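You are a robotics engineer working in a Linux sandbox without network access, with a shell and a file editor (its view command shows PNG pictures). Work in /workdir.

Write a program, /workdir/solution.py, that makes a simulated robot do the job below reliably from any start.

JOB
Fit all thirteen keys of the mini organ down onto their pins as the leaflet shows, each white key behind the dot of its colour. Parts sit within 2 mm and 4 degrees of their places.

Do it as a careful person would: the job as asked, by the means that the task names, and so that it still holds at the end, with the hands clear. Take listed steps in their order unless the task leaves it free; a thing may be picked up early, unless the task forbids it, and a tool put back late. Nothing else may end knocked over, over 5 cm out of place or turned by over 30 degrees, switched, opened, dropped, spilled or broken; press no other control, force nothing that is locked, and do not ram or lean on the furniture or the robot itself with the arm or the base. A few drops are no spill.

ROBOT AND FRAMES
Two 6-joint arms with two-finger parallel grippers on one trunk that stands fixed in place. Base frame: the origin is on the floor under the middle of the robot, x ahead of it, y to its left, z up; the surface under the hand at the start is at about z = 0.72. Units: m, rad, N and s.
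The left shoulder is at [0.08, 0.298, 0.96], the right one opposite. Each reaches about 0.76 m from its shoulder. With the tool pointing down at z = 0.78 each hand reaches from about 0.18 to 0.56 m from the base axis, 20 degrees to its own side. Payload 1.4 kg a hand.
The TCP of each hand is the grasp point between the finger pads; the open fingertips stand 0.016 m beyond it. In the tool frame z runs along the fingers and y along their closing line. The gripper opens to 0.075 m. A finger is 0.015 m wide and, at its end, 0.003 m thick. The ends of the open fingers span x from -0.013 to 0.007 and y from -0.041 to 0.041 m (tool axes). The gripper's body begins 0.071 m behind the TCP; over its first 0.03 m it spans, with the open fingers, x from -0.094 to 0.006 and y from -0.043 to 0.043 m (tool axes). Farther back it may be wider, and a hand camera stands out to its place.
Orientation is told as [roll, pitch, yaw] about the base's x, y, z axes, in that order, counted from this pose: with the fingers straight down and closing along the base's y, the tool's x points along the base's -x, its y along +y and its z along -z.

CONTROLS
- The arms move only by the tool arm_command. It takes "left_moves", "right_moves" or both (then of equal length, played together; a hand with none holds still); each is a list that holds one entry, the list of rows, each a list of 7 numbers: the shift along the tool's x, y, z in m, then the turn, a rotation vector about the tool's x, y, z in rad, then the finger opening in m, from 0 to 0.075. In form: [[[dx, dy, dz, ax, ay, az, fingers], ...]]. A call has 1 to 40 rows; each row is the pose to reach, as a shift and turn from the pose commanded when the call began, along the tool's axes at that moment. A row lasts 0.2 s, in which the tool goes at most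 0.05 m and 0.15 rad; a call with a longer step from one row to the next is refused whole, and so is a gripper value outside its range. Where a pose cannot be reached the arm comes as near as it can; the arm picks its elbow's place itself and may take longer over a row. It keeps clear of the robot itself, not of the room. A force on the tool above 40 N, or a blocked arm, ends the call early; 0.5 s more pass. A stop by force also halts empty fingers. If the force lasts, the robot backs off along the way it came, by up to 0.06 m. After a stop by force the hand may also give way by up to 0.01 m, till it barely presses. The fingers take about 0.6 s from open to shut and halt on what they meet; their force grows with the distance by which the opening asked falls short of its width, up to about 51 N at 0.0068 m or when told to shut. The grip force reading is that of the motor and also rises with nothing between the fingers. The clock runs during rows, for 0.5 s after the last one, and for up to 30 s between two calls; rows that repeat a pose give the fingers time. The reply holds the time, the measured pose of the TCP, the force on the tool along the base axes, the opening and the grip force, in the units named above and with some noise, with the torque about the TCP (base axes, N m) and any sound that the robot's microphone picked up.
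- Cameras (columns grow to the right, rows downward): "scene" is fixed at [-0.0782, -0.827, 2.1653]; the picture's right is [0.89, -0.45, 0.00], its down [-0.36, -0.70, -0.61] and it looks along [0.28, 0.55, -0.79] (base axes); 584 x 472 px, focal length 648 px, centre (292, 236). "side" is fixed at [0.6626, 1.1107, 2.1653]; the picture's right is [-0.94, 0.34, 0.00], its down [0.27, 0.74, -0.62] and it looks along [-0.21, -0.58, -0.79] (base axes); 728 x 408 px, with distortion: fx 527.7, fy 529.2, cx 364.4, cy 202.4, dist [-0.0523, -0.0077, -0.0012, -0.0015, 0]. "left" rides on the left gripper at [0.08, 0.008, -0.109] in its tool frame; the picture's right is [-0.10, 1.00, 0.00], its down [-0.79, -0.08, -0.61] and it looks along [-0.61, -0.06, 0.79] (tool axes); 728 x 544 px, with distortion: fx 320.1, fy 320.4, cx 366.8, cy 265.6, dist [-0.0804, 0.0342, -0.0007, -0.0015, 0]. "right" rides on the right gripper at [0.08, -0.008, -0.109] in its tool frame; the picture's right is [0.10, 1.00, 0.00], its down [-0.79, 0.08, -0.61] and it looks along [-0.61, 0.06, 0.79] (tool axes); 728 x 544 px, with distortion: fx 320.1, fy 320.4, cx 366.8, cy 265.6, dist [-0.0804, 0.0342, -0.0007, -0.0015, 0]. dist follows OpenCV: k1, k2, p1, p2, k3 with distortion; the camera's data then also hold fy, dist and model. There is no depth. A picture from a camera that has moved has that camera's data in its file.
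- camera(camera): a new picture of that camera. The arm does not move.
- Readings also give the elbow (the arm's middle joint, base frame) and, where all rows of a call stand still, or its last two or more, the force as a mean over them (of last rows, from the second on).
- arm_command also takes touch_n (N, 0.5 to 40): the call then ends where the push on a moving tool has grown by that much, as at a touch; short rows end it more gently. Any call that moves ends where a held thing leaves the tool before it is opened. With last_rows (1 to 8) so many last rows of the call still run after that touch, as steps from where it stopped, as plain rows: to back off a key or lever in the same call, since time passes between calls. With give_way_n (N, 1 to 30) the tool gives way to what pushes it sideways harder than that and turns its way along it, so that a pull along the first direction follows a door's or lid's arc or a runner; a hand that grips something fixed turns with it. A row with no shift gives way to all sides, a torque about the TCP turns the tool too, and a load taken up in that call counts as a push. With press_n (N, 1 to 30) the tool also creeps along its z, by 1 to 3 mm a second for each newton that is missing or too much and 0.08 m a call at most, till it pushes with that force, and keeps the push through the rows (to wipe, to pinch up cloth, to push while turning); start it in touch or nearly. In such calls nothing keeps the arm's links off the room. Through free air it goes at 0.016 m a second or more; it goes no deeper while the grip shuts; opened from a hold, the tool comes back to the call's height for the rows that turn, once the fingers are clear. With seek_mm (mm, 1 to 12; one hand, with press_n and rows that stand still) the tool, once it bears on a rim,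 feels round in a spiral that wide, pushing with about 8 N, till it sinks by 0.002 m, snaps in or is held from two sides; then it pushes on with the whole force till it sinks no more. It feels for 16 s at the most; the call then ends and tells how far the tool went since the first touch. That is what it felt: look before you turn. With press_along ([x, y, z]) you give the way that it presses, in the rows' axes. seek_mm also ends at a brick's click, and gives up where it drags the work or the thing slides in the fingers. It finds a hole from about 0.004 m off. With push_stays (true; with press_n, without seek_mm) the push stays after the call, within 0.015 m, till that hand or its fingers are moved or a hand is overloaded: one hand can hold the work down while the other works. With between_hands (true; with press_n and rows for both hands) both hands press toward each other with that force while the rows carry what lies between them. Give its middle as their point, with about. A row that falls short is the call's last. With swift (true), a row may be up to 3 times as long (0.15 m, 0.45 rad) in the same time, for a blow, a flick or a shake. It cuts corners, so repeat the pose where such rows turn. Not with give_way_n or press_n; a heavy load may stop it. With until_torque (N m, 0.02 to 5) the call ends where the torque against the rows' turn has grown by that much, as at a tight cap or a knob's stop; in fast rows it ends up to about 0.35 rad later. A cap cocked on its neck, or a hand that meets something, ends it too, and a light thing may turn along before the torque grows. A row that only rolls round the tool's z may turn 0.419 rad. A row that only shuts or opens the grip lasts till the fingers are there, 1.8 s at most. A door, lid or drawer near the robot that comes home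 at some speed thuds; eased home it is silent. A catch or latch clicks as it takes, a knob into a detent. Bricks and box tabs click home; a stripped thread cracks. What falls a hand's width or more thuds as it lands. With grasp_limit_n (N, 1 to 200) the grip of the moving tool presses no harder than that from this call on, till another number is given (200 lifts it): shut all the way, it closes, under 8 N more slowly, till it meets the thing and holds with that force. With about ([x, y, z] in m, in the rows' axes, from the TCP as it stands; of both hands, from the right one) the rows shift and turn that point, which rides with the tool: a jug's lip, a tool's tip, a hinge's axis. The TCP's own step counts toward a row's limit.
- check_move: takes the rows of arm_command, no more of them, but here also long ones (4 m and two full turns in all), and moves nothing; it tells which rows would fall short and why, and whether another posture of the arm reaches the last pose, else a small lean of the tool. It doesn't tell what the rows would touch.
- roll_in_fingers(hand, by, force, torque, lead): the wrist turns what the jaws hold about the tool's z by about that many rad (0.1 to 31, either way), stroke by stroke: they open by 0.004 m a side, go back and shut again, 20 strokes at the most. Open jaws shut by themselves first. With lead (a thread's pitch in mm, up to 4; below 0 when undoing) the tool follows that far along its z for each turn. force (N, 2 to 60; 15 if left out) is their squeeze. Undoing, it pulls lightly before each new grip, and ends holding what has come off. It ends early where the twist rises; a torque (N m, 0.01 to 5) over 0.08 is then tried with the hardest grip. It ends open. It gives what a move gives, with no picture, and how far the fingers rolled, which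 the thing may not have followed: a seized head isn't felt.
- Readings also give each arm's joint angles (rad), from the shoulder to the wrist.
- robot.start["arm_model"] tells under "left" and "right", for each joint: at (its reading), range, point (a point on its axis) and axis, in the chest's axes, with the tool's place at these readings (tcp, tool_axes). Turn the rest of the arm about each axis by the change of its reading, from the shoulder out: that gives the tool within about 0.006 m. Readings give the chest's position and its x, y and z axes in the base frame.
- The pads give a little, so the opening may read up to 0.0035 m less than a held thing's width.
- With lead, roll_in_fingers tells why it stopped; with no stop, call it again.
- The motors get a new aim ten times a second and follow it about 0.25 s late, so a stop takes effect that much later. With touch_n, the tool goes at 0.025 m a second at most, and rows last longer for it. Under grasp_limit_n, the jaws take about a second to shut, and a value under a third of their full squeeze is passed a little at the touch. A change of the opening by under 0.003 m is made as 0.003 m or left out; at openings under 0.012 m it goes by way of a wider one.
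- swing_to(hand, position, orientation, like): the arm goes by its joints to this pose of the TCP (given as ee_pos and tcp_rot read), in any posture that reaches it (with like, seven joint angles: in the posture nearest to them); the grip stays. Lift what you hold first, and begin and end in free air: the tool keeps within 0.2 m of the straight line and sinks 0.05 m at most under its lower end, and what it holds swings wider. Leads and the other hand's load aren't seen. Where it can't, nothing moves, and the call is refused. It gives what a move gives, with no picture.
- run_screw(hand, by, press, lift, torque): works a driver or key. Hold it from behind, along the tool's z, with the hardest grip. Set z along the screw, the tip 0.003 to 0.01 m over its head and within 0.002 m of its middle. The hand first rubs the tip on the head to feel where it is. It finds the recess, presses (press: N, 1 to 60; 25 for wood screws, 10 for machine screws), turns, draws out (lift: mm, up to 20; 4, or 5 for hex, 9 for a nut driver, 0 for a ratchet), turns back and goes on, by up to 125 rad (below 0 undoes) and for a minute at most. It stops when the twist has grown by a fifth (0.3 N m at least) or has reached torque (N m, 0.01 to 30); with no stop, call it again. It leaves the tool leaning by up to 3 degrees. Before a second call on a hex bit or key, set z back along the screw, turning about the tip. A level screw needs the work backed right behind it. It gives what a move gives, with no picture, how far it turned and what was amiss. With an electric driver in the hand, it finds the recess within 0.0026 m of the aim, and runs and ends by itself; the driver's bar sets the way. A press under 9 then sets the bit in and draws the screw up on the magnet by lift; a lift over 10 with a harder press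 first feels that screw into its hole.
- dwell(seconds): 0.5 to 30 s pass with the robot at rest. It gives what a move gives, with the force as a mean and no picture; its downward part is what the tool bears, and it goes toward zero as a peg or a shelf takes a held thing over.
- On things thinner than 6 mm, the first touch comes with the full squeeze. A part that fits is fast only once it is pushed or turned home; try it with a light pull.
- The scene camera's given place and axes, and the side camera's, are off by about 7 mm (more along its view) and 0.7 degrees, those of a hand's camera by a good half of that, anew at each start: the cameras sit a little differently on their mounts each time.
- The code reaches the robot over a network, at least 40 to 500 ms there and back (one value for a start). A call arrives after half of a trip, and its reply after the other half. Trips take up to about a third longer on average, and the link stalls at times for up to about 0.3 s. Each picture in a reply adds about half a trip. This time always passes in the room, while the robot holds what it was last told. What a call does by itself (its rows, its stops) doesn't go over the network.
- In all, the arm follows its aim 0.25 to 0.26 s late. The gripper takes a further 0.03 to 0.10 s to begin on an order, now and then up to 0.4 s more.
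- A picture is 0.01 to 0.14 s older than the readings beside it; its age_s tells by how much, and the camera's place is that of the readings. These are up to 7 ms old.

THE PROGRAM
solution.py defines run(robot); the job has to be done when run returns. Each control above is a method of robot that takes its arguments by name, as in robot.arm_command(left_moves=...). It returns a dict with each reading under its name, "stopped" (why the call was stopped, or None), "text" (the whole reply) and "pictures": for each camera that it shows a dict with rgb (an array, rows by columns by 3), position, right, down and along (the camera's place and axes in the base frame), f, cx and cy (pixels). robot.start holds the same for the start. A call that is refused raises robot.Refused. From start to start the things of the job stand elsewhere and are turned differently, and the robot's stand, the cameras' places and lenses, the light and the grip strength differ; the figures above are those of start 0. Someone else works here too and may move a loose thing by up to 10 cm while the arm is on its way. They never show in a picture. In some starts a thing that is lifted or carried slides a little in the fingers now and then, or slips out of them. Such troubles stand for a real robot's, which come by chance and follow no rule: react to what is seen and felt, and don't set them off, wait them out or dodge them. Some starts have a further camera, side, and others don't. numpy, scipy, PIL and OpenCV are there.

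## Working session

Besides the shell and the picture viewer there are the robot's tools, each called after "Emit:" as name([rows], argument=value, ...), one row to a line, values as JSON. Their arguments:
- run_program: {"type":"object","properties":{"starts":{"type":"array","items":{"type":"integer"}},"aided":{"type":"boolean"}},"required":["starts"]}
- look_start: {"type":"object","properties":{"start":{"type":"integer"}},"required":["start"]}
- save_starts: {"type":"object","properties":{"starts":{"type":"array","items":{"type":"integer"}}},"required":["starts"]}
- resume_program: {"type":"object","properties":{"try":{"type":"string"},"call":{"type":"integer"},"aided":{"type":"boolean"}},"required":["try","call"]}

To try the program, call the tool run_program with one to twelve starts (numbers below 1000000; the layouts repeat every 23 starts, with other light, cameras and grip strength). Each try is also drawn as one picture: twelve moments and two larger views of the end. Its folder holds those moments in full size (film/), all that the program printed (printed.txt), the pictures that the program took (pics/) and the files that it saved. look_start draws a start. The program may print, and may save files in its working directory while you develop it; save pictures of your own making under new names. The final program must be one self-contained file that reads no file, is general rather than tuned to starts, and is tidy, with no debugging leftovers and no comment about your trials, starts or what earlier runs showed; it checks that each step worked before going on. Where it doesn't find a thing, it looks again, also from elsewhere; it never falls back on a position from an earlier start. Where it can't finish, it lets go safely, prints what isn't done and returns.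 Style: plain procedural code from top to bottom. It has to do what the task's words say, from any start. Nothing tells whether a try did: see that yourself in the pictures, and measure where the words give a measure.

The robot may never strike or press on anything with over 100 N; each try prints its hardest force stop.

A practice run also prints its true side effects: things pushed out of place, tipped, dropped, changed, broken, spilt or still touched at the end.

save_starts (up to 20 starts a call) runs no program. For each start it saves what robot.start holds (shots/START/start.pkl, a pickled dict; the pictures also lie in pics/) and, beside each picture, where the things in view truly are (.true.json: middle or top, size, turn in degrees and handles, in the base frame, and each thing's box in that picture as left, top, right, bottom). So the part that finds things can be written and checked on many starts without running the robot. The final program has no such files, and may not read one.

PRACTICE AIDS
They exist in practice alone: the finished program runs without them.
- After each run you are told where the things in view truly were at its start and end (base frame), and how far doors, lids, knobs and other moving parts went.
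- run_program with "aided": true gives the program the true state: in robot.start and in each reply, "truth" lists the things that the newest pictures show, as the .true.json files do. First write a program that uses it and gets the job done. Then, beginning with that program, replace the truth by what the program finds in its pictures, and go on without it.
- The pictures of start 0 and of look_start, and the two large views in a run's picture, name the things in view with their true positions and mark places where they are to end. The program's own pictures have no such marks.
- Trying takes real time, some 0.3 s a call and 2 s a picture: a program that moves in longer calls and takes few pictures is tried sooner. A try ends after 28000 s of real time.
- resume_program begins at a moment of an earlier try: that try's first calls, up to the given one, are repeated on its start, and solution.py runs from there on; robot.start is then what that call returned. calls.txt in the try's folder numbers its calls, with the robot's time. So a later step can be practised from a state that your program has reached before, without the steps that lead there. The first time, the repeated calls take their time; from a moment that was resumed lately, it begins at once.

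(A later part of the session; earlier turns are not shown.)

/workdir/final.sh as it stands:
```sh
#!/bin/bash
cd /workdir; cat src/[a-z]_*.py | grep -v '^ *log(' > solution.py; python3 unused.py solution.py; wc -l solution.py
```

View /workdir/runs/038_start18/film.png

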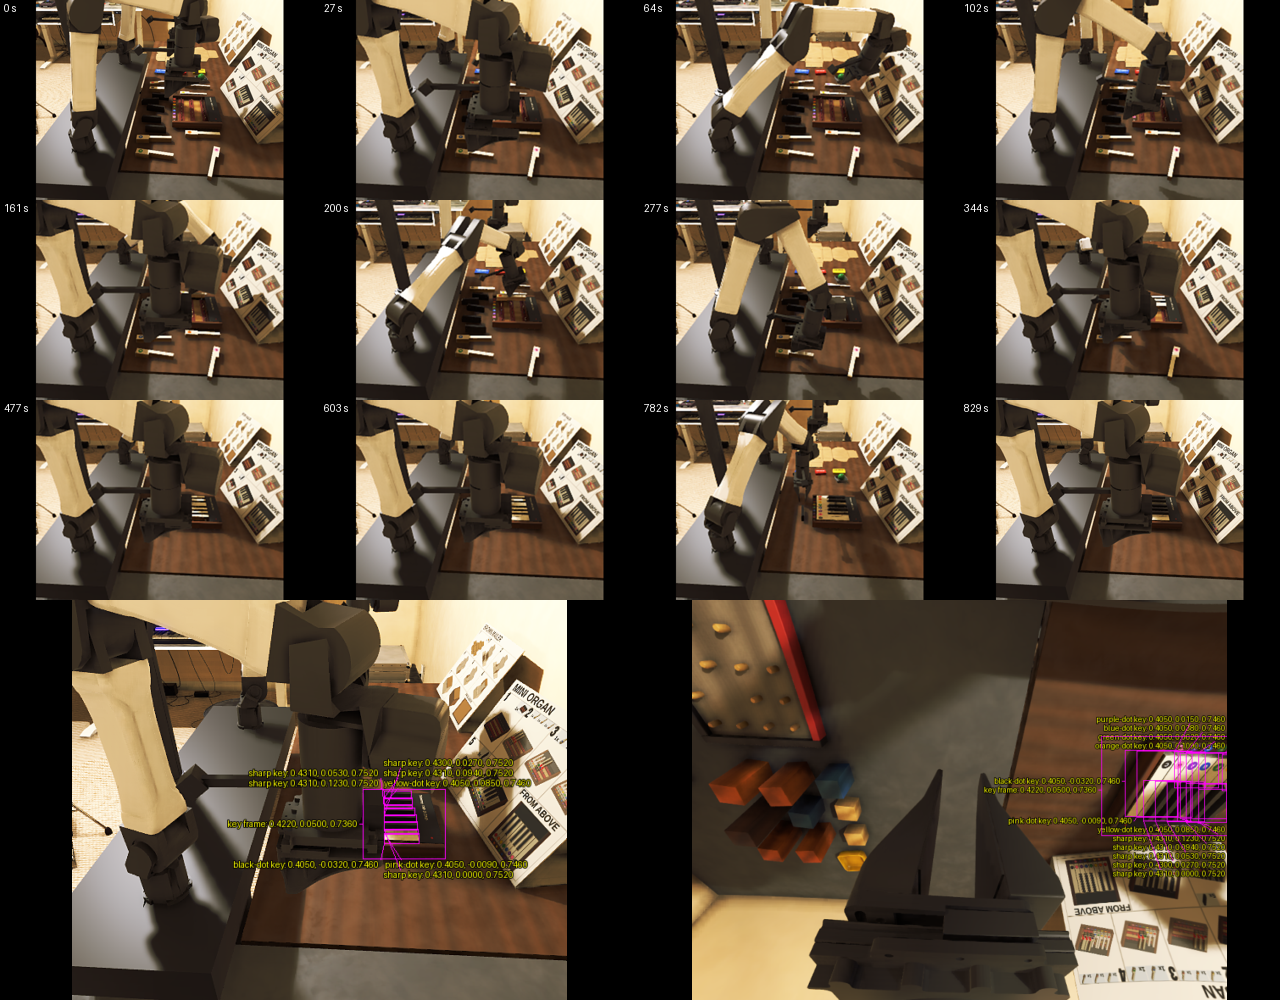

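```bash
cd /workdir; for s in 21 23 24 25 26 31; do echo "## $s"; grep -e 'key at' -e 'blocked' -e '=====' runs/038_start$s/log.txt | grep -B4 blocked | sed 's/  */ /g' | cut -c1-150 ; done | head -60
```

```text
## 21
[344] key at [-24.65 0.17 42.28 -0.05 0.55 0.19] asked 40.0 F [-3.3, 0.5, -0.8] gap 11.5 ERR [ 0.8 -0.4 -0.6 0.2]
[346] key at [ 0.24 0.67 26.58 -0.07 0.09 0.2 ] asked 26.0 F [-0.7, -0.5, 0.3] gap 11.5 ERR [ 0.7 0.1 -0.3 0.2]
[348] key at [-2.64 1.68 20.72 0.05 0.37 -0.32] asked 19.8 F [2.9, -0.8, 4.2] gap 11.5 ERR [ 0.9 0.1 -0.2 -0.3]
[350] key at [-2.61 1.61 20.72 0.03 0.32 -0.3 ] asked 14.1 F [-0.7, 0.6, 4.5] gap 11.5 ERR [ 0.9 0. -0.2 -0.3]
[350] NOTE blocked
## 23
[242] key at [-1.26 0.65 25.19 -0. -0.13 0.3 ] asked 26.0 F [-2.6, 1.2, 0.0] gap 10.5 ERR [-0.5 -0.6 0.7 0.3]
[244] key at [-2.19 1.02 21.05 0.21 0.42 0.01] asked 17.8 F [-0.4, 1.2, 3.1] gap 10.5 ERR [-0.4 -0.2 0.6 0. ]
[246] key at [-2.22 0.65 21.11 0.13 0.29 0.02] asked 13.9 F [0.1, -0.1, 3.9] gap 10.5 ERR [-0.4 0.4 0.6 0. ]
[248] key at [-2.34 0.58 21.16 0.12 0.31 0.02] asked 13.8 F [-0.5, 0.0, 4.5] gap 10.5 ERR [-0.5 0.3 0.7 0. ]
[248] NOTE blocked
--
[341] key at [ 0.28 0.25 24.97 -0.2 0.23 0.01] asked 26.0 F [-0.7, 0.1, -0.9] gap 11.5 ERR [ 0.8 0.4 -0.9 0. ]
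[343] key at [-1.29 0.14 19.74 0.12 0.33 0.33] asked 18.3 F [1.1, -0.4, 2.2] gap 11.5 ERR [ 1.2 0.2 -1.2 0.3]
[345] key at [-1.33 -0.14 19.77 -0.02 0.21 -0.01] asked 13.1 F [1.3, -0.4, 4.0] gap 11.5 ERR [ 1.2 -0. -1.1 -0. ]
[347] key at [-1.35 -0.13 19.79 -0.01 0.27 -0.02] asked 13.1 F [-0.1, 0.3, 3.7] gap 11.5 ERR [ 1.1 -0. -1.1 -0. ]
[347] NOTE blocked
## 24
[283] key at [-0.17 -1.76 26.95 0.03 0.09 -0.2 ] asked 26.0 F [0.8, 0.2, 0.8] gap 12.1 ERR [-0.4 -0.5 1.5 -0.2]
[285] key at [-1.09 0.16 25.38 0.11 -0.01 0.05] asked 26.0 F [1.6, 0.9, -0.1] gap 12.1 ERR [-0.3 -0.6 1.9 0.1]
[287] key at [-0.95 0.43 23.27 0.24 0.08 0.12] asked 17.9 F [-0.2, -0.6, 2.0] gap 12.1 ERR [-1.2 -0.3 1.8 0.1]
[289] key at [-1.67 0.23 23.26 0.23 0.3 0.14] asked 15.8 F [0.9, -0.1, 3.9] gap 12.1 ERR [-0.9 -0.5 1.8 0.1]
[289] NOTE blocked
--
[426] key at [-0.13 -0.43 26.79 -0.18 -0.19 0.25] asked 26.0 F [-0.9, -0.3, 0.5] gap 11.2 ERR [ 0.4 0.2 -0.1 0.3]
[428] key at [ 0.25 -0.53 21.82 -0.08 -0.07 -0.01] asked 20.1 F [-0.3, 0.5, 0.2] gap 11.2 ERR [ 0.8 0.1 -0.1 1. ]
[430] key at [-2.04 0.82 19.65 0.01 0.08 0.01] asked 15.1 F [2.2, -1.1, 2.7] gap 11.2 ERR [ 0.5 0.4 -0.2 1. ]
[432] key at [-1.65 0.57 19.58 0.03 0.13 -0.09] asked 12.9 F [-1.4, 0.6, 2.2] gap 11.2 ERR [ 0.9 0.2 -0.3 0.9]
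[432] NOTE blocked
## 25
[320] key at [-1.37 -2.11 39.17 0.15 1.52 0.52] asked 40.0 F [-4.3, 2.8, -0.1] gap 21.5 ERR [-1.6 -0.4 0.7 -0.5]
[322] key at [-3.58 1.88 22.18 0.33 0.67 -0. ] asked 26.0 F [-4.8, 2.1, -0.7] gap 21.5 ERR [-0.8 -0.4 0.7 0. ]
[324] key at [-0.21 -1.52 18.26 0.06 -0.33 -0.22] asked 15.2 F [-3.5, 3.0, 0.3] gap 21.5 ERR [-0.4 0.2 0.8 -0.2]
[326] key at [ 1.57 -0.51 16.66 -0.18 -0.36 0.18] asked 11.1 F [2.3, -2.3, 2.4] gap 21.5 ERR [-0.6 0.2 0.2 0.2]
[326] NOTE blocked
## 26
[269] key at [-0.08 1.44 40.2 -0.04 0.39 0.43] asked 40.0 F [3.8, 2.5, -0.6] gap 10.2 ERR [-0.3 0.2 -0.3 0.4]
[271] key at [-1.94 -0.25 25.29 -0.04 0.08 -0.24] asked 26.0 F [-0.4, 0.4, 0.5] gap 10.2 ERR [-0.1 -0.5 -0.2 -0.2]
[273] key at [-0.51 0.62 21.82 0.16 -0.34 -0.2 ] asked 17.9 F [-0.5, -1.2, 2.3] gap 10.2 ERR [-0.7 0.4 0.3 -0.2]
[275] key at [-0.74 0.7 21.88 0.16 -0.3 -0.16] asked 14.6 F [1.7, 0.2, 3.5] gap 10.2 ERR [ 0.1 -0.6 0.4 -0.2]
[275] NOTE blocked
## 31
[371] key at [ 0.15 -1.09 25.94 -0.55 0.17 0.16] asked 26.0 F [0.6, -0.1, 0.9] gap 11.5 ERR [ 0.6 0. -1. 0.2]
[373] key at [-0.85 -1.35 20.2 -0.21 -0.15 0.04] asked 19.2 F [-3.3, 1.8, 1.5] gap 11.4 ERR [ 0.7 -0.2 -1.7 0. ]
[375] key at [-0.82 -1.19 20.04 -0.34 -0.08 0.06] asked 13.5 F [-1.5, 0.4, 3.0] gap 11.4 ERR [ 0.7 -0.1 -0.9 0.1]
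[377] key at [-1.4 -0.92 19.99 -0.29 0.06 0.08] asked 13.3 F [-0.3, -0.1, 4.0] gap 11.4 ERR [ 1.1 0.2 -0.9 0.1]
[377] NOTE blocked
```

```bash
cd /workdir; cp -r src src_c7b; ./final.sh; grep -n -E 'open\(|pickle|truth|import ' solution.py; ls runs | sed 's/.*start//' | sort -n | uniq | tr '\n' ' '; ls shots | tr '\n' ' '
```

```text
unused top ['run']
move UNDEFINED {'goals', 'opening', 'step', 'touching'}
1805 solution.py
10:import cv2
11:import numpy as np
12:from scipy.optimize import least_squares
13:from scipy.spatial.transform import Rotation
846:    """Look at the frame from several sides to learn how the arm's readings differ from the truth."""
0 1 2 3 4 5 6 7 8 9 10 11 12 13 14 15 16 17 18 19 20 21 22 23 24 25 26 27 28 29 30 31 0 1 10 11 12 13 14 15 16 17 18 19 2 20 21 22 3 4 5 6 7 8 9 
```

Emit:
run_program(starts=[101,102,103,104,105,106,107,108,109,110,111,112])

```text
start 101: the program ran to its end; ended at 680 s after 502 calls; force stops 0; side effects: none; picture: runs/039_start101/film.png
truly, at the start (base frame, m): red-dot key middle [0.267, 0.269, 0.73], turned -98.0 degrees; orange-dot key middle [0.466, -0.157, 0.73], turned -86.0 degrees; yellow-dot key middle [0.424, 0.198, 0.73], turned -92.0 degrees; green-dot key middle [0.264, -0.212, 0.73], turned 105.0 degrees; blue-dot key middle [0.297, -0.146, 0.73], turned -88.0 degrees; purple-dot key middle [0.446, 0.287, 0.73], turned -89.0 degrees; pink-dot key middle [0.45, -0.237, 0.73], turned -87.0 degrees; black-dot key middle [0.233, 0.191, 0.73], turned -90.0 degrees; sharp key middle [0.253, 0.113, 0.736], turned 69.0 degrees; sharp key middle [0.24, 0.038, 0.736], turned -89.0 degrees; sharp key middle [0.225, -0.017, 0.736], turned -87.0 degrees; sharp key middle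 [0.254, -0.058, 0.736], turned -93.0 degrees; sharp key middle [0.242, -0.091, 0.736], turned -93.0 degrees; key frame middle [0.422, 0.0, 0.736], turned -90.0 degrees; leaflet middle [0.695, -0.035, 0.853], turned -76.0 degrees; album tin middle [0.248, 0.405, 0.728], turned -6.0 degrees
truly, at the end (base frame, m): red-dot key middle [0.406, 0.082, 0.746], turned -90.0 degrees; orange-dot key middle [0.405, 0.059, 0.746], turned -90.0 degrees; yellow-dot key middle [0.405, 0.036, 0.746], turned -90.0 degrees; green-dot key middle [0.405, 0.012, 0.746], turned -90.0 degrees; blue-dot key middle [0.405, -0.012, 0.746], turned -90.0 degrees; purple-dot key middle [0.405, -0.035, 0.746], turned -90.0 degrees; pink-dot key middle [0.405, -0.059, 0.746], turned -90.0 degrees; black-dot key middle [0.406, -0.082, 0.746], turned -90.0 degrees; sharp key middle [0.43, 0.073, 0.752], turned -90.0 degrees; sharp key middle [0.43, 0.044, 0.752], turned -90.0 degrees; sharp key middle [0.431, 0.003, 0.752], turned -90.0 degrees; sharp key middle [0.43, -0.024, 0.752], turned -90.0 degrees; sharp key middle [0.43, -0.05, 0.752], turned -90.0 degrees; album tin middle [0.248, 0.405, 0.728], turned -6.0 degrees; badge box middle [0.363, 0.405, 0.728], turned 7.0 degrees; brown mailer right inner wall middle [0.323, 0.531, 0.721], turned to 0.0 degrees (shut 90.0, open 0.0)
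truly, parts that move: brown mailer right inner wall turns from 90 (shut) to 0 (open) degrees: 0 at the start, 0 to 0 on the way, 0 at the end
Going back a step: the blue-dot key is not where it was.
All thirteen keys are down on their pins.

start 102: the program ran to its end; ended at 913 s after 585 calls; force stops 0; side effects: none; picture: runs/039_start102/film.png
truly, at the start (base frame, m): red-dot key middle [0.387, 0.323, 0.73], turned -60.0 degrees; orange-dot key middle [0.637, -0.148, 0.73], turned -95.0 degrees; yellow-dot key middle [0.623, 0.255, 0.73], turned -72.0 degrees; green-dot key middle [0.41, -0.213, 0.73], turned -79.0 degrees; blue-dot key middle [0.429, -0.13, 0.73], turned -87.0 degrees; purple-dot key middle [0.585, 0.36, 0.73], turned -60.0 degrees; pink-dot key middle [0.594, -0.225, 0.73], turned 74.0 degrees; black-dot key middle [0.403, 0.229, 0.73], turned -83.0 degrees; sharp key middle [0.402, 0.17, 0.736], turned -67.0 degrees; sharp key middle [0.389, 0.094, 0.736], turned -88.0 degrees; sharp key middle [0.388, 0.034, 0.736], turned -86.0 degrees; sharp key middle [0.41, -0.003, 0.736], turned -89.0 degrees; sharp key middle [0.399, -0.064, 0.736], turned -121.0 degrees; album tin middle [0.398, 0.455, 0.728], turned -6.0 degrees; brown mailer right front ear middle [0.376, 0.672, 0.721], turned to -0.0 degrees (shut 90.0, open 0.0); brown mailer right inner wall middle [0.473, 0.581, 0.721], turned to 0.0 degrees (shut 90.0, open 0.0)
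truly, at the end (base frame, m): red-dot key middle [0.555, 0.132, 0.746], turned -90.0 degrees; orange-dot key middle [0.555, 0.108, 0.746], turned -90.0 degrees; yellow-dot key middle [0.556, 0.085, 0.746], turned -90.0 degrees; green-dot key middle [0.556, 0.062, 0.746], turned -90.0 degrees; blue-dot key middle [0.556, 0.038, 0.746], turned -90.0 degrees; purple-dot key middle [0.556, 0.015, 0.746], turned -90.0 degrees; pink-dot key middle [0.556, -0.009, 0.746], turned -90.0 degrees; black-dot key middle [0.556, -0.032, 0.746], turned -90.0 degrees; sharp key middle [0.581, 0.123, 0.752], turned -90.0 degrees; sharp key middle [0.581, 0.094, 0.752], turned -90.0 degrees; sharp key middle [0.581, 0.052, 0.752], turned -90.0 degrees; sharp key middle [0.581, 0.027, 0.752], turned -90.0 degrees; sharp key middle [0.581, 0.0, 0.752], turned -90.0 degrees; album tin middle [0.398, 0.455, 0.728], turned -6.0 degrees; badge box middle [0.513, 0.455, 0.728], turned 7.0 degrees; brown mailer right inner wall middle [0.473, 0.581, 0.721], turned to 0.0 degrees (shut 90.0, open 0.0)
truly, parts that move: brown mailer right front ear turns from 90 (shut) to 0 (open) degrees: -0 at the start, -0 to -0 on the way, -0 at the end; brown mailer right inner wall turns from 90 (shut) to 0 (open) degrees: 0 at the start, 0 to 0 on the way, 0 at the end
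Going back a step: the pink-dot key is not where it was.
Going back a step: the pink-dot key is not where it was.
All thirteen keys are down on their pins.

start 103: the program ran to its end; ended at 1032 s after 565 calls; force stops 0; side effects: none; picture: runs/039_start103/film.png
truly, at the start (base frame, m): red-dot key middle [0.426, 0.371, 0.73], turned -89.0 degrees; orange-dot key middle [0.542, -0.121, 0.73], turned -85.0 degrees; yellow-dot key middle [0.567, 0.24, 0.73], turned -100.0 degrees; green-dot key middle [0.361, -0.205, 0.73], turned -86.0 degrees; blue-dot key middle [0.351, -0.13, 0.73], turned -101.0 degrees; purple-dot key middle [0.558, 0.31, 0.73], turned -98.0 degrees; pink-dot key middle [0.529, -0.188, 0.73], turned -85.0 degrees; black-dot key middle [0.389, 0.208, 0.73], turned 87.0 degrees; sharp key middle [0.324, 0.142, 0.736], turned 81.0 degrees; sharp key middle [0.318, 0.083, 0.736], turned -88.0 degrees; sharp key middle [0.312, 0.049, 0.736], turned -89.0 degrees; sharp key middle [0.324, -0.011, 0.736], turned -77.0 degrees; sharp key middle [0.353, -0.061, 0.736], turned -75.0 degrees; key frame middle [0.522, 0.05, 0.736], turned -90.0 degrees; album tin middle [0.348, 0.455, 0.728], turned -6.0 degrees; badge box middle [0.463, 0.455, 0.728], turned 7.0 degrees
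truly, at the end (base frame, m): red-dot key middle [0.506, 0.132, 0.746], turned -90.0 degrees; orange-dot key middle [0.506, 0.109, 0.746], turned -90.0 degrees; yellow-dot key middle [0.506, 0.085, 0.746], turned -90.0 degrees; green-dot key middle [0.505, 0.062, 0.746], turned -90.0 degrees; blue-dot key middle [0.505, 0.038, 0.746], turned -90.0 degrees; purple-dot key middle [0.505, 0.015, 0.746], turned -90.0 degrees; pink-dot key middle [0.505, -0.009, 0.746], turned -90.0 degrees; black-dot key middle [0.506, -0.032, 0.746], turned -90.0 degrees; sharp key middle [0.531, 0.123, 0.752], turned -90.0 degrees; sharp key middle [0.531, 0.094, 0.752], turned -90.0 degrees; sharp key middle [0.531, 0.052, 0.752], turned -90.0 degrees; sharp key middle [0.531, 0.027, 0.752], turned -91.0 degrees; sharp key middle [0.531, 0.0, 0.752], turned -91.0 degrees; album tin middle [0.348, 0.455, 0.728], turned -6.0 degrees; badge box middle [0.463, 0.455, 0.728], turned 7.0 degrees; brown mailer right inner wall middle [0.423, 0.581, 0.721], turned to 0.0 degrees (shut 90.0, open 0.0)
truly, parts that move: brown mailer right inner wall turns from 90 (shut) to 0 (open) degrees: 0 at the start, 0 to 0 on the way, 0 at the end
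Going back a step: the purple-dot key is not where it was.
Going back a step: stopped in row 2 (left hand): the held thing left the tool; the commanded pose is now the measured one.
All thirteen keys are down on their pins.

start 104: the program ran to its end; ended at 759 s after 547 calls; force stops 0; side effects: none; picture: runs/039_start104/film.png
truly, at the start (base frame, m): red-dot key middle [0.364, 0.434, 0.73], turned 94.0 degrees; orange-dot key middle [0.56, -0.08, 0.73], turned -77.0 degrees; yellow-dot key middle [0.535, 0.277, 0.73], turned -79.0 degrees; green-dot key middle [0.293, -0.13, 0.73], turned -107.0 degrees; blue-dot key middle [0.285, -0.059, 0.73], turned -87.0 degrees; purple-dot key middle [0.479, 0.346, 0.73], turned -82.0 degrees; pink-dot key middle [0.45, -0.159, 0.73], turned -113.0 degrees; black-dot key middle [0.323, 0.28, 0.73], turned -92.0 degrees; sharp key middle [0.279, 0.241, 0.736], turned 88.0 degrees; sharp key middle [0.267, 0.156, 0.736], turned -120.0 degrees; sharp key middle [0.304, 0.099, 0.736], turned -81.0 degrees; sharp key middle [0.273, 0.064, 0.736], turned -90.0 degrees; sharp key middle [0.264, 0.008, 0.736], turned -101.0 degrees; key frame middle [0.472, 0.1, 0.736], turned -90.0 degrees; album tin middle [0.298, 0.505, 0.728], turned -6.0 degrees; badge box middle [0.413, 0.505, 0.728], turned 7.0 degrees
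truly, at the end (base frame, m): red-dot key middle [0.455, 0.182, 0.746], turned -90.0 degrees; orange-dot key middle [0.455, 0.159, 0.746], turned -90.0 degrees; yellow-dot key middle [0.455, 0.135, 0.746], turned -90.0 degrees; green-dot key middle [0.455, 0.112, 0.746], turned -90.0 degrees; blue-dot key middle [0.455, 0.088, 0.746], turned -90.0 degrees; purple-dot key middle [0.455, 0.065, 0.746], turned -90.0 degrees; pink-dot key middle [0.455, 0.042, 0.746], turned -90.0 degrees; black-dot key middle [0.455, 0.018, 0.746], turned -90.0 degrees; sharp key middle [0.481, 0.173, 0.752], turned -90.0 degrees; sharp key middle [0.481, 0.144, 0.752], turned -90.0 degrees; sharp key middle [0.481, 0.103, 0.752], turned -90.0 degrees; sharp key middle [0.481, 0.076, 0.752], turned -90.0 degrees; sharp key middle [0.48, 0.05, 0.752], turned -90.0 degrees; album tin middle [0.298, 0.505, 0.728], turned -6.0 degrees; badge box middle [0.413, 0.505, 0.728], turned 7.0 degrees; brown mailer right inner wall middle [0.373, 0.631, 0.721], turned to 0.0 degrees (shut 90.0, open 0.0)
truly, parts that move: brown mailer right inner wall turns from 90 (shut) to 0 (open) degrees: 0 at the start, 0 to 0 on the way, 0 at the end
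Going back a step: the pink-dot key is not where it was.
All thirteen keys are down on their pins.

start 105: the program ran to its end; ended at 741 s after 539 calls; force stops 0; side effects: none; picture: runs/039_start105/film.png
truly, at the start (base frame, m): red-dot key middle [0.418, 0.205, 0.73], turned -102.0 degrees; orange-dot key middle [0.541, -0.201, 0.73], turned -91.0 degrees; yellow-dot key middle [0.568, 0.105, 0.73], turned -92.0 degrees; green-dot key middle [0.389, -0.296, 0.73], turned -91.0 degrees; blue-dot key middle [0.355, -0.228, 0.73], turned -91.0 degrees; purple-dot key middle [0.573, 0.197, 0.73], turned -76.0 degrees; pink-dot key middle [0.553, -0.312, 0.73], turned 55.0 degrees; black-dot key middle [0.379, 0.129, 0.73], turned -101.0 degrees; sharp key middle [0.352, 0.06, 0.736], turned -76.0 degrees; sharp key middle [0.316, 0.011, 0.736], turned -78.0 degrees; sharp key middle [0.314, -0.035, 0.736], turned -103.0 degrees; sharp key middle [0.319, -0.091, 0.736], turned -98.0 degrees; sharp key middle [0.307, -0.165, 0.736], turned 130.0 degrees; key frame middle [0.522, -0.05, 0.736], turned -90.0 degrees; album tin middle [0.348, 0.355, 0.728], turned -6.0 degrees; badge box middle [0.463, 0.355, 0.728], turned 7.0 degrees
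truly, at the end (base frame, m): red-dot key middle [0.505, 0.032, 0.746], turned -90.0 degrees; orange-dot key middle [0.505, 0.009, 0.746], turned -90.0 degrees; yellow-dot key middle [0.505, -0.015, 0.746], turned -90.0 degrees; green-dot key middle [0.505, -0.038, 0.746], turned -90.0 degrees; blue-dot key middle [0.505, -0.061, 0.746], turned -90.0 degrees; purple-dot key middle [0.505, -0.085, 0.746], turned -90.0 degrees; pink-dot key middle [0.505, -0.108, 0.746], turned -90.0 degrees; black-dot key middle [0.506, -0.132, 0.746], turned -90.0 degrees; sharp key middle [0.53, 0.023, 0.752], turned -90.0 degrees; sharp key middle [0.531, -0.006, 0.752], turned -90.0 degrees; sharp key middle [0.531, -0.047, 0.752], turned -90.0 degrees; sharp key middle [0.53, -0.073, 0.752], turned -90.0 degrees; sharp key middle [0.531, -0.1, 0.752], turned -90.0 degrees; album tin middle [0.348, 0.355, 0.728], turned -6.0 degrees; badge box middle [0.463, 0.355, 0.728], turned 7.0 degrees; brown mailer right inner wall middle [0.423, 0.481, 0.721], turned to 0.0 degrees (shut 90.0, open 0.0)
truly, parts that move: brown mailer right inner wall turns from 90 (shut) to 0 (open) degrees: 0 at the start, 0 to 0 on the way, 0 at the end
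All thirteen keys are down on their pins.

start 106: the program ran to its end; ended at 752 s after 533 calls; force stops 0; side effects: none; picture: runs/039_start106/film.png
truly, at the start (base frame, m): red-dot key middle [0.334, 0.275, 0.73], turned -110.0 degrees; orange-dot key middle [0.522, -0.166, 0.73], turned -95.0 degrees; yellow-dot key middle [0.476, 0.172, 0.73], turned -88.0 degrees; green-dot key middle [0.303, -0.287, 0.73], turned -81.0 degrees; blue-dot key middle [0.311, -0.182, 0.73], turned -99.0 degrees; purple-dot key middle [0.499, 0.234, 0.73], turned -97.0 degrees; pink-dot key middle [0.623, -0.258, 0.73], turned -101.0 degrees; black-dot key middle [0.288, 0.193, 0.73], turned -96.0 degrees; sharp key middle [0.286, 0.106, 0.736], turned -93.0 degrees; sharp key middle [0.283, 0.034, 0.736], turned -87.0 degrees; sharp key middle [0.307, -0.004, 0.736], turned -91.0 degrees; sharp key middle [0.268, -0.053, 0.736], turned -95.0 degrees; sharp key middle [0.311, -0.11, 0.736], turned -82.0 degrees; key frame middle [0.472, 0.0, 0.736], turned -90.0 degrees; album tin middle [0.298, 0.405, 0.728], turned -6.0 degrees; badge box middle [0.413, 0.405, 0.728], turned 7.0 degrees
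truly, at the end (base frame, m): red-dot key middle [0.455, 0.082, 0.746], turned -90.0 degrees; orange-dot key middle [0.455, 0.059, 0.746], turned -90.0 degrees; yellow-dot key middle [0.456, 0.035, 0.746], turned -90.0 degrees; green-dot key middle [0.455, 0.012, 0.746], turned -90.0 degrees; blue-dot key middle [0.455, -0.012, 0.746], turned -90.0 degrees; purple-dot key middle [0.455, -0.035, 0.746], turned -90.0 degrees; pink-dot key middle [0.455, -0.059, 0.746], turned -90.0 degrees; black-dot key middle [0.456, -0.082, 0.746], turned -90.0 degrees; sharp key middle [0.481, 0.073, 0.752], turned -90.0 degrees; sharp key middle [0.481, 0.044, 0.752], turned -90.0 degrees; sharp key middle [0.481, 0.003, 0.752], turned -90.0 degrees; sharp key middle [0.48, -0.024, 0.752], turned -90.0 degrees; sharp key middle [0.481, -0.05, 0.752], turned -90.0 degrees; album tin middle [0.298, 0.405, 0.728], turned -6.0 degrees; badge box middle [0.413, 0.405, 0.728], turned 7.0 degrees; brown mailer right inner wall middle [0.373, 0.531, 0.721], turned to 0.0 degrees (shut 90.0, open 0.0)
truly, parts that move: brown mailer right inner wall turns from 90 (shut) to 0 (open) degrees: 0 at the start, 0 to 0 on the way, 0 at the end
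All thirteen keys are down on their pins.

start 107: the program ran to its end; ended at 766 s after 569 calls; force stops 0; side effects: none; picture: runs/039_start107/film.png
truly, at the start (base frame, m): red-dot key middle [0.334, 0.284, 0.73], turned -70.0 degrees; orange-dot key middle [0.514, -0.164, 0.73], turned -97.0 degrees; yellow-dot key middle [0.522, 0.172, 0.73], turned -117.0 degrees; green-dot key middle [0.316, -0.272, 0.73], turned -73.0 degrees; blue-dot key middle [0.339, -0.149, 0.73], turned -80.0 degrees; purple-dot key middle [0.496, 0.269, 0.73], turned -80.0 degrees; pink-dot key middle [0.478, -0.266, 0.73], turned 120.0 degrees; black-dot key middle [0.309, 0.153, 0.73], turned -89.0 degrees; sharp key middle [0.29, 0.094, 0.736], turned -93.0 degrees; sharp key middle [0.304, 0.051, 0.736], turned -95.0 degrees; sharp key middle [0.277, 0.003, 0.736], turned -92.0 degrees; sharp key middle [0.276, -0.043, 0.736], turned -79.0 degrees; sharp key middle [0.275, -0.092, 0.736], turned -107.0 degrees; key frame middle [0.472, 0.0, 0.736], turned -90.0 degrees; album tin middle [0.298, 0.405, 0.728], turned -6.0 degrees; badge box middle [0.413, 0.405, 0.728], turned 7.0 degrees
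truly, at the end (base frame, m): red-dot key middle [0.455, 0.082, 0.746], turned -90.0 degrees; orange-dot key middle [0.456, 0.059, 0.746], turned -90.0 degrees; yellow-dot key middle [0.456, 0.036, 0.746], turned -90.0 degrees; green-dot key middle [0.455, 0.012, 0.746], turned -90.0 degrees; blue-dot key middle [0.455, -0.012, 0.746], turned -90.0 degrees; purple-dot key middle [0.455, -0.035, 0.746], turned -90.0 degrees; pink-dot key middle [0.455, -0.059, 0.746], turned -90.0 degrees; black-dot key middle [0.455, -0.082, 0.746], turned -90.0 degrees; sharp key middle [0.481, 0.073, 0.752], turned -90.0 degrees; sharp key middle [0.481, 0.045, 0.752], turned -90.0 degrees; sharp key middle [0.481, 0.003, 0.752], turned -90.0 degrees; sharp key middle [0.481, -0.023, 0.752], turned -90.0 degrees; sharp key middle [0.48, -0.049, 0.752], turned -90.0 degrees; album tin middle [0.298, 0.405, 0.728], turned -6.0 degrees; badge box middle [0.413, 0.405, 0.728], turned 7.0 degrees; brown mailer right inner wall middle [0.373, 0.531, 0.721], turned to 0.0 degrees (shut 90.0, open 0.0)
truly, parts that move: brown mailer right inner wall turns from 90 (shut) to 0 (open) degrees: 0 at the start, 0 to 0 on the way, 0 at the end
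Going back a step: the green-dot key is not where it was.
All thirteen keys are down on their pins.

start 108: the program ran to its end; ended at 887 s after 542 calls; force stops 0; side effects: none; picture: runs/039_start108/film.png
truly, at the start (base frame, m): red-dot key middle [0.437, 0.387, 0.73], turned -101.0 degrees; orange-dot key middle [0.602, -0.082, 0.73], turned -104.0 degrees; yellow-dot key middle [0.536, 0.32, 0.73], turned -93.0 degrees; green-dot key middle [0.399, -0.183, 0.73], turned -80.0 degrees; blue-dot key middle [0.44, -0.093, 0.73], turned -81.0 degrees; purple-dot key middle [0.688, 0.332, 0.73], turned -94.0 degrees; pink-dot key middle [0.562, -0.167, 0.73], turned -79.0 degrees; black-dot key middle [0.383, 0.271, 0.73], turned -91.0 degrees; sharp key middle [0.388, 0.189, 0.736], turned -95.0 degrees; sharp key middle [0.366, 0.134, 0.736], turned -87.0 degrees; sharp key middle [0.384, 0.1, 0.736], turned -91.0 degrees; sharp key middle [0.383, 0.059, 0.736], turned -73.0 degrees; sharp key middle [0.394, -0.014, 0.736], turned 59.0 degrees; key frame middle [0.572, 0.1, 0.736], turned -90.0 degrees; album tin middle [0.398, 0.505, 0.728], turned -6.0 degrees; badge box middle [0.513, 0.505, 0.728], turned 7.0 degrees
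truly, at the end (base frame, m): red-dot key middle [0.555, 0.182, 0.746], turned -90.0 degrees; orange-dot key middle [0.556, 0.159, 0.746], turned -90.0 degrees; yellow-dot key middle [0.556, 0.135, 0.746], turned -90.0 degrees; green-dot key middle [0.556, 0.112, 0.746], turned -90.0 degrees; blue-dot key middle [0.556, 0.088, 0.746], turned -90.0 degrees; purple-dot key middle [0.556, 0.065, 0.746], turned -90.0 degrees; pink-dot key middle [0.556, 0.041, 0.746], turned -90.0 degrees; black-dot key middle [0.555, 0.017, 0.746], turned -90.0 degrees; sharp key middle [0.581, 0.173, 0.752], turned -90.0 degrees; sharp key middle [0.581, 0.144, 0.752], turned -90.0 degrees; sharp key middle [0.581, 0.103, 0.752], turned -90.0 degrees; sharp key middle [0.581, 0.076, 0.752], turned -90.0 degrees; sharp key middle [0.581, 0.05, 0.752], turned -90.0 degrees; album tin middle [0.398, 0.505, 0.728], turned -6.0 degrees; badge box middle [0.513, 0.505, 0.728], turned 7.0 degrees
All thirteen keys are down on their pins.

start 109: the program ran to its end; ended at 645 s after 501 calls; force stops 0; side effects: none; picture: runs/039_start109/film.png
truly, at the start (base frame, m): red-dot key middle [0.376, 0.342, 0.73], turned -57.0 degrees; orange-dot key middle [0.527, -0.138, 0.73], turned -106.0 degrees; yellow-dot key middle [0.561, 0.221, 0.73], turned -100.0 degrees; green-dot key middle [0.346, -0.23, 0.73], turned -89.0 degrees; blue-dot key middle [0.355, -0.126, 0.73], turned -78.0 degrees; purple-dot key middle [0.539, 0.303, 0.73], turned -103.0 degrees; pink-dot key middle [0.516, -0.222, 0.73], turned -74.0 degrees; black-dot key middle [0.381, 0.197, 0.73], turned -91.0 degrees; sharp key middle [0.363, 0.144, 0.736], turned 110.0 degrees; sharp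 key middle [0.317, 0.095, 0.736], turned -95.0 degrees; sharp key middle [0.347, 0.058, 0.736], turned -92.0 degrees; sharp key middle [0.347, 0.012, 0.736], turned -85.0 degrees; sharp key middle [0.329, -0.051, 0.736], turned -92.0 degrees; key frame middle [0.522, 0.05, 0.736], turned -90.0 degrees; album tin middle [0.348, 0.455, 0.728], turned -6.0 degrees; badge box middle [0.463, 0.455, 0.728], turned 7.0 degrees
truly, at the end (base frame, m): red-dot key middle [0.505, 0.132, 0.746], turned -90.0 degrees; orange-dot key middle [0.505, 0.109, 0.746], turned -90.0 degrees; yellow-dot key middle [0.506, 0.085, 0.746], turned -90.0 degrees; green-dot key middle [0.506, 0.062, 0.746], turned -90.0 degrees; blue-dot key middle [0.506, 0.038, 0.746], turned -90.0 degrees; purple-dot key middle [0.506, 0.015, 0.746], turned -90.0 degrees; pink-dot key middle [0.506, -0.009, 0.746], turned -90.0 degrees; black-dot key middle [0.506, -0.032, 0.746], turned -90.0 degrees; sharp key middle [0.531, 0.123, 0.752], turned -90.0 degrees; sharp key middle [0.531, 0.094, 0.752], turned -90.0 degrees; sharp key middle [0.531, 0.053, 0.752], turned -91.0 degrees; sharp key middle [0.531, 0.026, 0.752], turned -90.0 degrees; sharp key middle [0.531, 0.0, 0.752], turned -90.0 degrees; album tin middle [0.348, 0.455, 0.728], turned -6.0 degrees; badge box middle [0.463, 0.455, 0.728], turned 7.0 degrees; brown mailer right inner wall middle [0.423, 0.581, 0.721], turned to 0.0 degrees (shut 90.0, open 0.0)
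truly, parts that move: brown mailer right inner wall turns from 90 (shut) to 0 (open) degrees: 0 at the start, 0 to 0 on the way, 0 at the end
All thirteen keys are down on their pins.

start 110: the program ran to its end; ended at 752 s after 587 calls; force stops 0; side effects: none; picture: runs/039_start110/film.png
truly, at the start (base frame, m): red-dot key middle [0.255, 0.309, 0.73], turned -77.0 degrees; orange-dot key middle [0.44, -0.102, 0.73], turned -91.0 degrees; yellow-dot key middle [0.424, 0.197, 0.73], turned -91.0 degrees; green-dot key middle [0.259, -0.217, 0.73], turned -98.0 degrees; blue-dot key middle [0.25, -0.137, 0.73], turned -88.0 degrees; purple-dot key middle [0.453, 0.281, 0.73], turned -96.0 degrees; pink-dot key middle [0.465, -0.24, 0.73], turned 163.0 degrees; black-dot key middle [0.261, 0.239, 0.73], turned -91.0 degrees; sharp key middle [0.257, 0.16, 0.736], turned 81.0 degrees; sharp key middle [0.209, 0.117, 0.736], turned -82.0 degrees; sharp key middle [0.24, 0.06, 0.736], turned -101.0 degrees; sharp key middle [0.229, -0.021, 0.736], turned -93.0 degrees; sharp key middle [0.253, -0.084, 0.736], turned 88.0 degrees; key frame middle [0.422, 0.05, 0.736], turned -90.0 degrees; trackball ball middle [0.482, 0.37, 0.744], turned 2.0 degrees; odds dish middle [0.482, 0.37, 0.729], turned 13.0 degrees
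truly, at the end (base frame, m): red-dot key middle [0.405, 0.132, 0.746], turned -90.0 degrees; orange-dot key middle [0.405, 0.109, 0.746], turned -90.0 degrees; yellow-dot key middle [0.405, 0.086, 0.746], turned -90.0 degrees; green-dot key middle [0.406, 0.062, 0.746], turned -90.0 degrees; blue-dot key middle [0.405, 0.038, 0.746], turned -90.0 degrees; purple-dot key middle [0.405, 0.015, 0.746], turned -90.0 degrees; pink-dot key middle [0.405, -0.009, 0.746], turned -90.0 degrees; black-dot key middle [0.405, -0.032, 0.746], turned -90.0 degrees; sharp key middle [0.431, 0.123, 0.752], turned -90.0 degrees; sharp key middle [0.431, 0.094, 0.752], turned -90.0 degrees; sharp key middle [0.431, 0.053, 0.752], turned -90.0 degrees; sharp key middle [0.431, 0.026, 0.752], turned -90.0 degrees; sharp key middle [0.221, -0.023, 0.736], turned 123.0 degrees; album tin middle [0.248, 0.455, 0.728], turned -6.0 degrees; badge box middle [0.363, 0.455, 0.728], turned 7.0 degrees; trackball ball middle [0.482, 0.37, 0.744], turned 2.0 degrees
Going back a step: stopped in row 1 (right hand): the held thing left the tool; the commanded pose is now the measured one.
Going back a step: the left arm falls short of [ 0.224 -0.01   0.764].
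Going back a step: the left arm falls short of [ 0.224 -0.01   0.764].
Going back a step: the left arm falls short of [ 0.223 -0.011  0.764].
Going back a step: the left arm falls short of [ 0.223 -0.011  0.764].
Going back a step: the left arm falls short of [ 0.223 -0.011  0.764].
Going back a step: the left arm falls short of [ 0.223 -0.011  0.764].
Going back a step: the left arm falls short of [ 0.223 -0.01   0.763].
Going back a step: the left arm falls short of [ 0.223 -0.011  0.764].
Going back a step: the left arm falls short of [ 0.223 -0.01   0.763].
Going back a step: the left arm falls short of [ 0.224 -0.01   0.763].
Going back a step: the left arm falls short of [ 0.224 -0.011  0.764].
Going back a step: the left arm falls short of [ 0.223 -0.011  0.764].
Going back a step: the left arm falls short of [ 0.224 -0.01   0.763].
Going back a step: the left arm falls short of [ 0.223 -0.011  0.764].
Going back a step: the left arm falls short of [ 0.224 -0.01   0.764].
Giving up: the sharp key is not in its place.
Not fitted: sharp key.

start 111: the program ran to its end; ended at 706 s after 544 calls; force stops 0; side effects: none; picture: runs/039_start111/film.png
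truly, at the start (base frame, m): red-dot key middle [0.404, 0.343, 0.73], turned -107.0 degrees; orange-dot key middle [0.583, -0.075, 0.73], turned -87.0 degrees; yellow-dot key middle [0.555, 0.275, 0.73], turned -96.0 degrees; green-dot key middle [0.356, -0.163, 0.73], turned -79.0 degrees; blue-dot key middle [0.349, -0.081, 0.73], turned -94.0 degrees; purple-dot key middle [0.561, 0.341, 0.73], turned -78.0 degrees; pink-dot key middle [0.566, -0.17, 0.73], turned -129.0 degrees; black-dot key middle [0.389, 0.261, 0.73], turned -98.0 degrees; sharp key middle [0.328, 0.198, 0.736], turned -100.0 degrees; sharp key middle [0.322, 0.151, 0.736], turned -105.0 degrees; sharp key middle [0.31, 0.105, 0.736], turned -88.0 degrees; sharp key middle [0.322, 0.044, 0.736], turned -100.0 degrees; sharp key middle [0.324, -0.019, 0.736], turned 60.0 degrees; key frame middle [0.522, 0.1, 0.736], turned -90.0 degrees; album tin middle [0.348, 0.505, 0.728], turned -6.0 degrees
truly, at the end (base frame, m): red-dot key middle [0.505, 0.182, 0.746], turned -90.0 degrees; orange-dot key middle [0.505, 0.159, 0.746], turned -90.0 degrees; yellow-dot key middle [0.505, 0.135, 0.746], turned -90.0 degrees; green-dot key middle [0.505, 0.112, 0.746], turned -90.0 degrees; blue-dot key middle [0.505, 0.088, 0.746], turned -90.0 degrees; purple-dot key middle [0.505, 0.065, 0.746], turned -90.0 degrees; pink-dot key middle [0.505, 0.041, 0.746], turned -90.0 degrees; black-dot key middle [0.505, 0.018, 0.746], turned -90.0 degrees; sharp key middle [0.53, 0.173, 0.752], turned -90.0 degrees; sharp key middle [0.531, 0.145, 0.752], turned -90.0 degrees; sharp key middle [0.53, 0.103, 0.752], turned -91.0 degrees; sharp key middle [0.531, 0.076, 0.752], turned -90.0 degrees;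 sharp key middle [0.531, 0.05, 0.752], turned -90.0 degrees; album tin middle [0.348, 0.505, 0.728], turned -6.0 degrees; badge box middle [0.463, 0.505, 0.728], turned 7.0 degrees; brown mailer right inner wall middle [0.423, 0.631, 0.721], turned to 0.0 degrees (shut 90.0, open 0.0)
truly, parts that move: brown mailer right inner wall turns from 90 (shut) to 0 (open) degrees: 0 at the start, 0 to 0 on the way, 0 at the end
All thirteen keys are down on their pins.

start 112: the program ran to its end; ended at 713 s after 518 calls; force stops 0; side effects: none; picture: runs/039_start112/film.png
truly, at the start (base frame, m): red-dot key middle [0.295, 0.206, 0.73], turned -58.0 degrees; orange-dot key middle [0.516, -0.214, 0.73], turned -96.0 degrees; yellow-dot key middle [0.504, 0.121, 0.73], turned -80.0 degrees; green-dot key middle [0.323, -0.316, 0.73], turned -86.0 degrees; blue-dot key middle [0.336, -0.251, 0.73], turned -85.0 degrees; purple-dot key middle [0.515, 0.188, 0.73], turned -100.0 degrees; pink-dot key middle [0.506, -0.307, 0.73], turned -94.0 degrees; black-dot key middle [0.305, 0.11, 0.73], turned -89.0 degrees; sharp key middle [0.276, 0.048, 0.736], turned -77.0 degrees; sharp key middle [0.261, -0.004, 0.736], turned -101.0 degrees; sharp key middle [0.267, -0.052, 0.736], turned -105.0 degrees; sharp key middle [0.291, -0.109, 0.736], turned -94.0 degrees; sharp key middle [0.264, -0.178, 0.736], turned -126.0 degrees; key frame middle [0.472, -0.05, 0.736], turned -90.0 degrees; album tin middle [0.298, 0.355, 0.728], turned -6.0 degrees; leaflet middle [0.717, -0.129, 0.853], turned -85.0 degrees
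truly, at the end (base frame, m): red-dot key middle [0.455, 0.032, 0.746], turned -90.0 degrees; orange-dot key middle [0.455, 0.009, 0.746], turned -90.0 degrees; yellow-dot key middle [0.455, -0.015, 0.746], turned -90.0 degrees; green-dot key middle [0.455, -0.038, 0.746], turned -90.0 degrees; blue-dot key middle [0.455, -0.062, 0.746], turned -90.0 degrees; purple-dot key middle [0.456, -0.085, 0.746], turned -90.0 degrees; pink-dot key middle [0.456, -0.109, 0.746], turned -90.0 degrees; black-dot key middle [0.456, -0.132, 0.746], turned -90.0 degrees; sharp key middle [0.481, 0.023, 0.752], turned -90.0 degrees; sharp key middle [0.481, -0.005, 0.752], turned -90.0 degrees; sharp key middle [0.481, -0.047, 0.752], turned -90.0 degrees; sharp key middle [0.481, -0.073, 0.752], turned -90.0 degrees; sharp key middle [0.481, -0.099, 0.752], turned -90.0 degrees; album tin middle [0.298, 0.355, 0.728], turned -6.0 degrees; badge box middle [0.413, 0.355, 0.728], turned 7.0 degrees; brown mailer right front ear middle [0.276, 0.572, 0.721], turned to -0.0 degrees (shut 90.0, open 0.0)
truly, parts that move: brown mailer right inner wall turns from 90 (shut) to 0 (open) degrees: 0 at the start, 0 to 0 on the way, 0 at the end; brown mailer right front ear turns from 90 (shut) to 0 (open) degrees: -0 at the start, -0 to -0 on the way, -0 at the end
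Going back a step: the pink-dot key is not where it was.
All thirteen keys are down on their pins.
```

```bash
cd /workdir; d=runs/039_start110; ls $d | head; wc -l $d/calls.txt; sed -n '462,500p' $d/calls.txt | cut -c1-170; ls $d/pics | tail -30 | tr '\n' ' '
```

```text
calls.txt
film
film.png
pics
printed.txt
solution.py
587 runs/039_start110/calls.txt
462 620.0 s arm_command
463 620.0 s camera
464 623.2 s arm_command
465 623.2 s camera
466 625.2 s arm_command
467 625.3 s camera
468 627.4 s arm_command
469 627.4 s camera
470 629.6 s arm_command
471 629.7 s camera
472 631.1 s arm_command
473 632.5 s arm_command
474 633.4 s arm_command
475 635.0 s arm_command
476 637.2 s arm_command
477 637.2 s camera
478 638.5 s arm_command
479 640.6 s arm_command
480 640.7 s camera
481 642.0 s arm_command
482 642.1 s camera
483 643.7 s arm_command
484 645.5 s arm_command
485 646.8 s arm_command
486 648.2 s arm_command
487 650.0 s arm_command
488 650.7 s arm_command
489 650.8 s camera
490 653.8 s arm_command
491 653.8 s camera
492 655.3 s arm_command
493 655.3 s camera
494 657.4 s arm_command
495 657.4 s camera
496 659.4 s arm_command
497 659.5 s camera
498 661.5 s arm_command
499 661.5 s camera
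500 663.6 s arm_command
```

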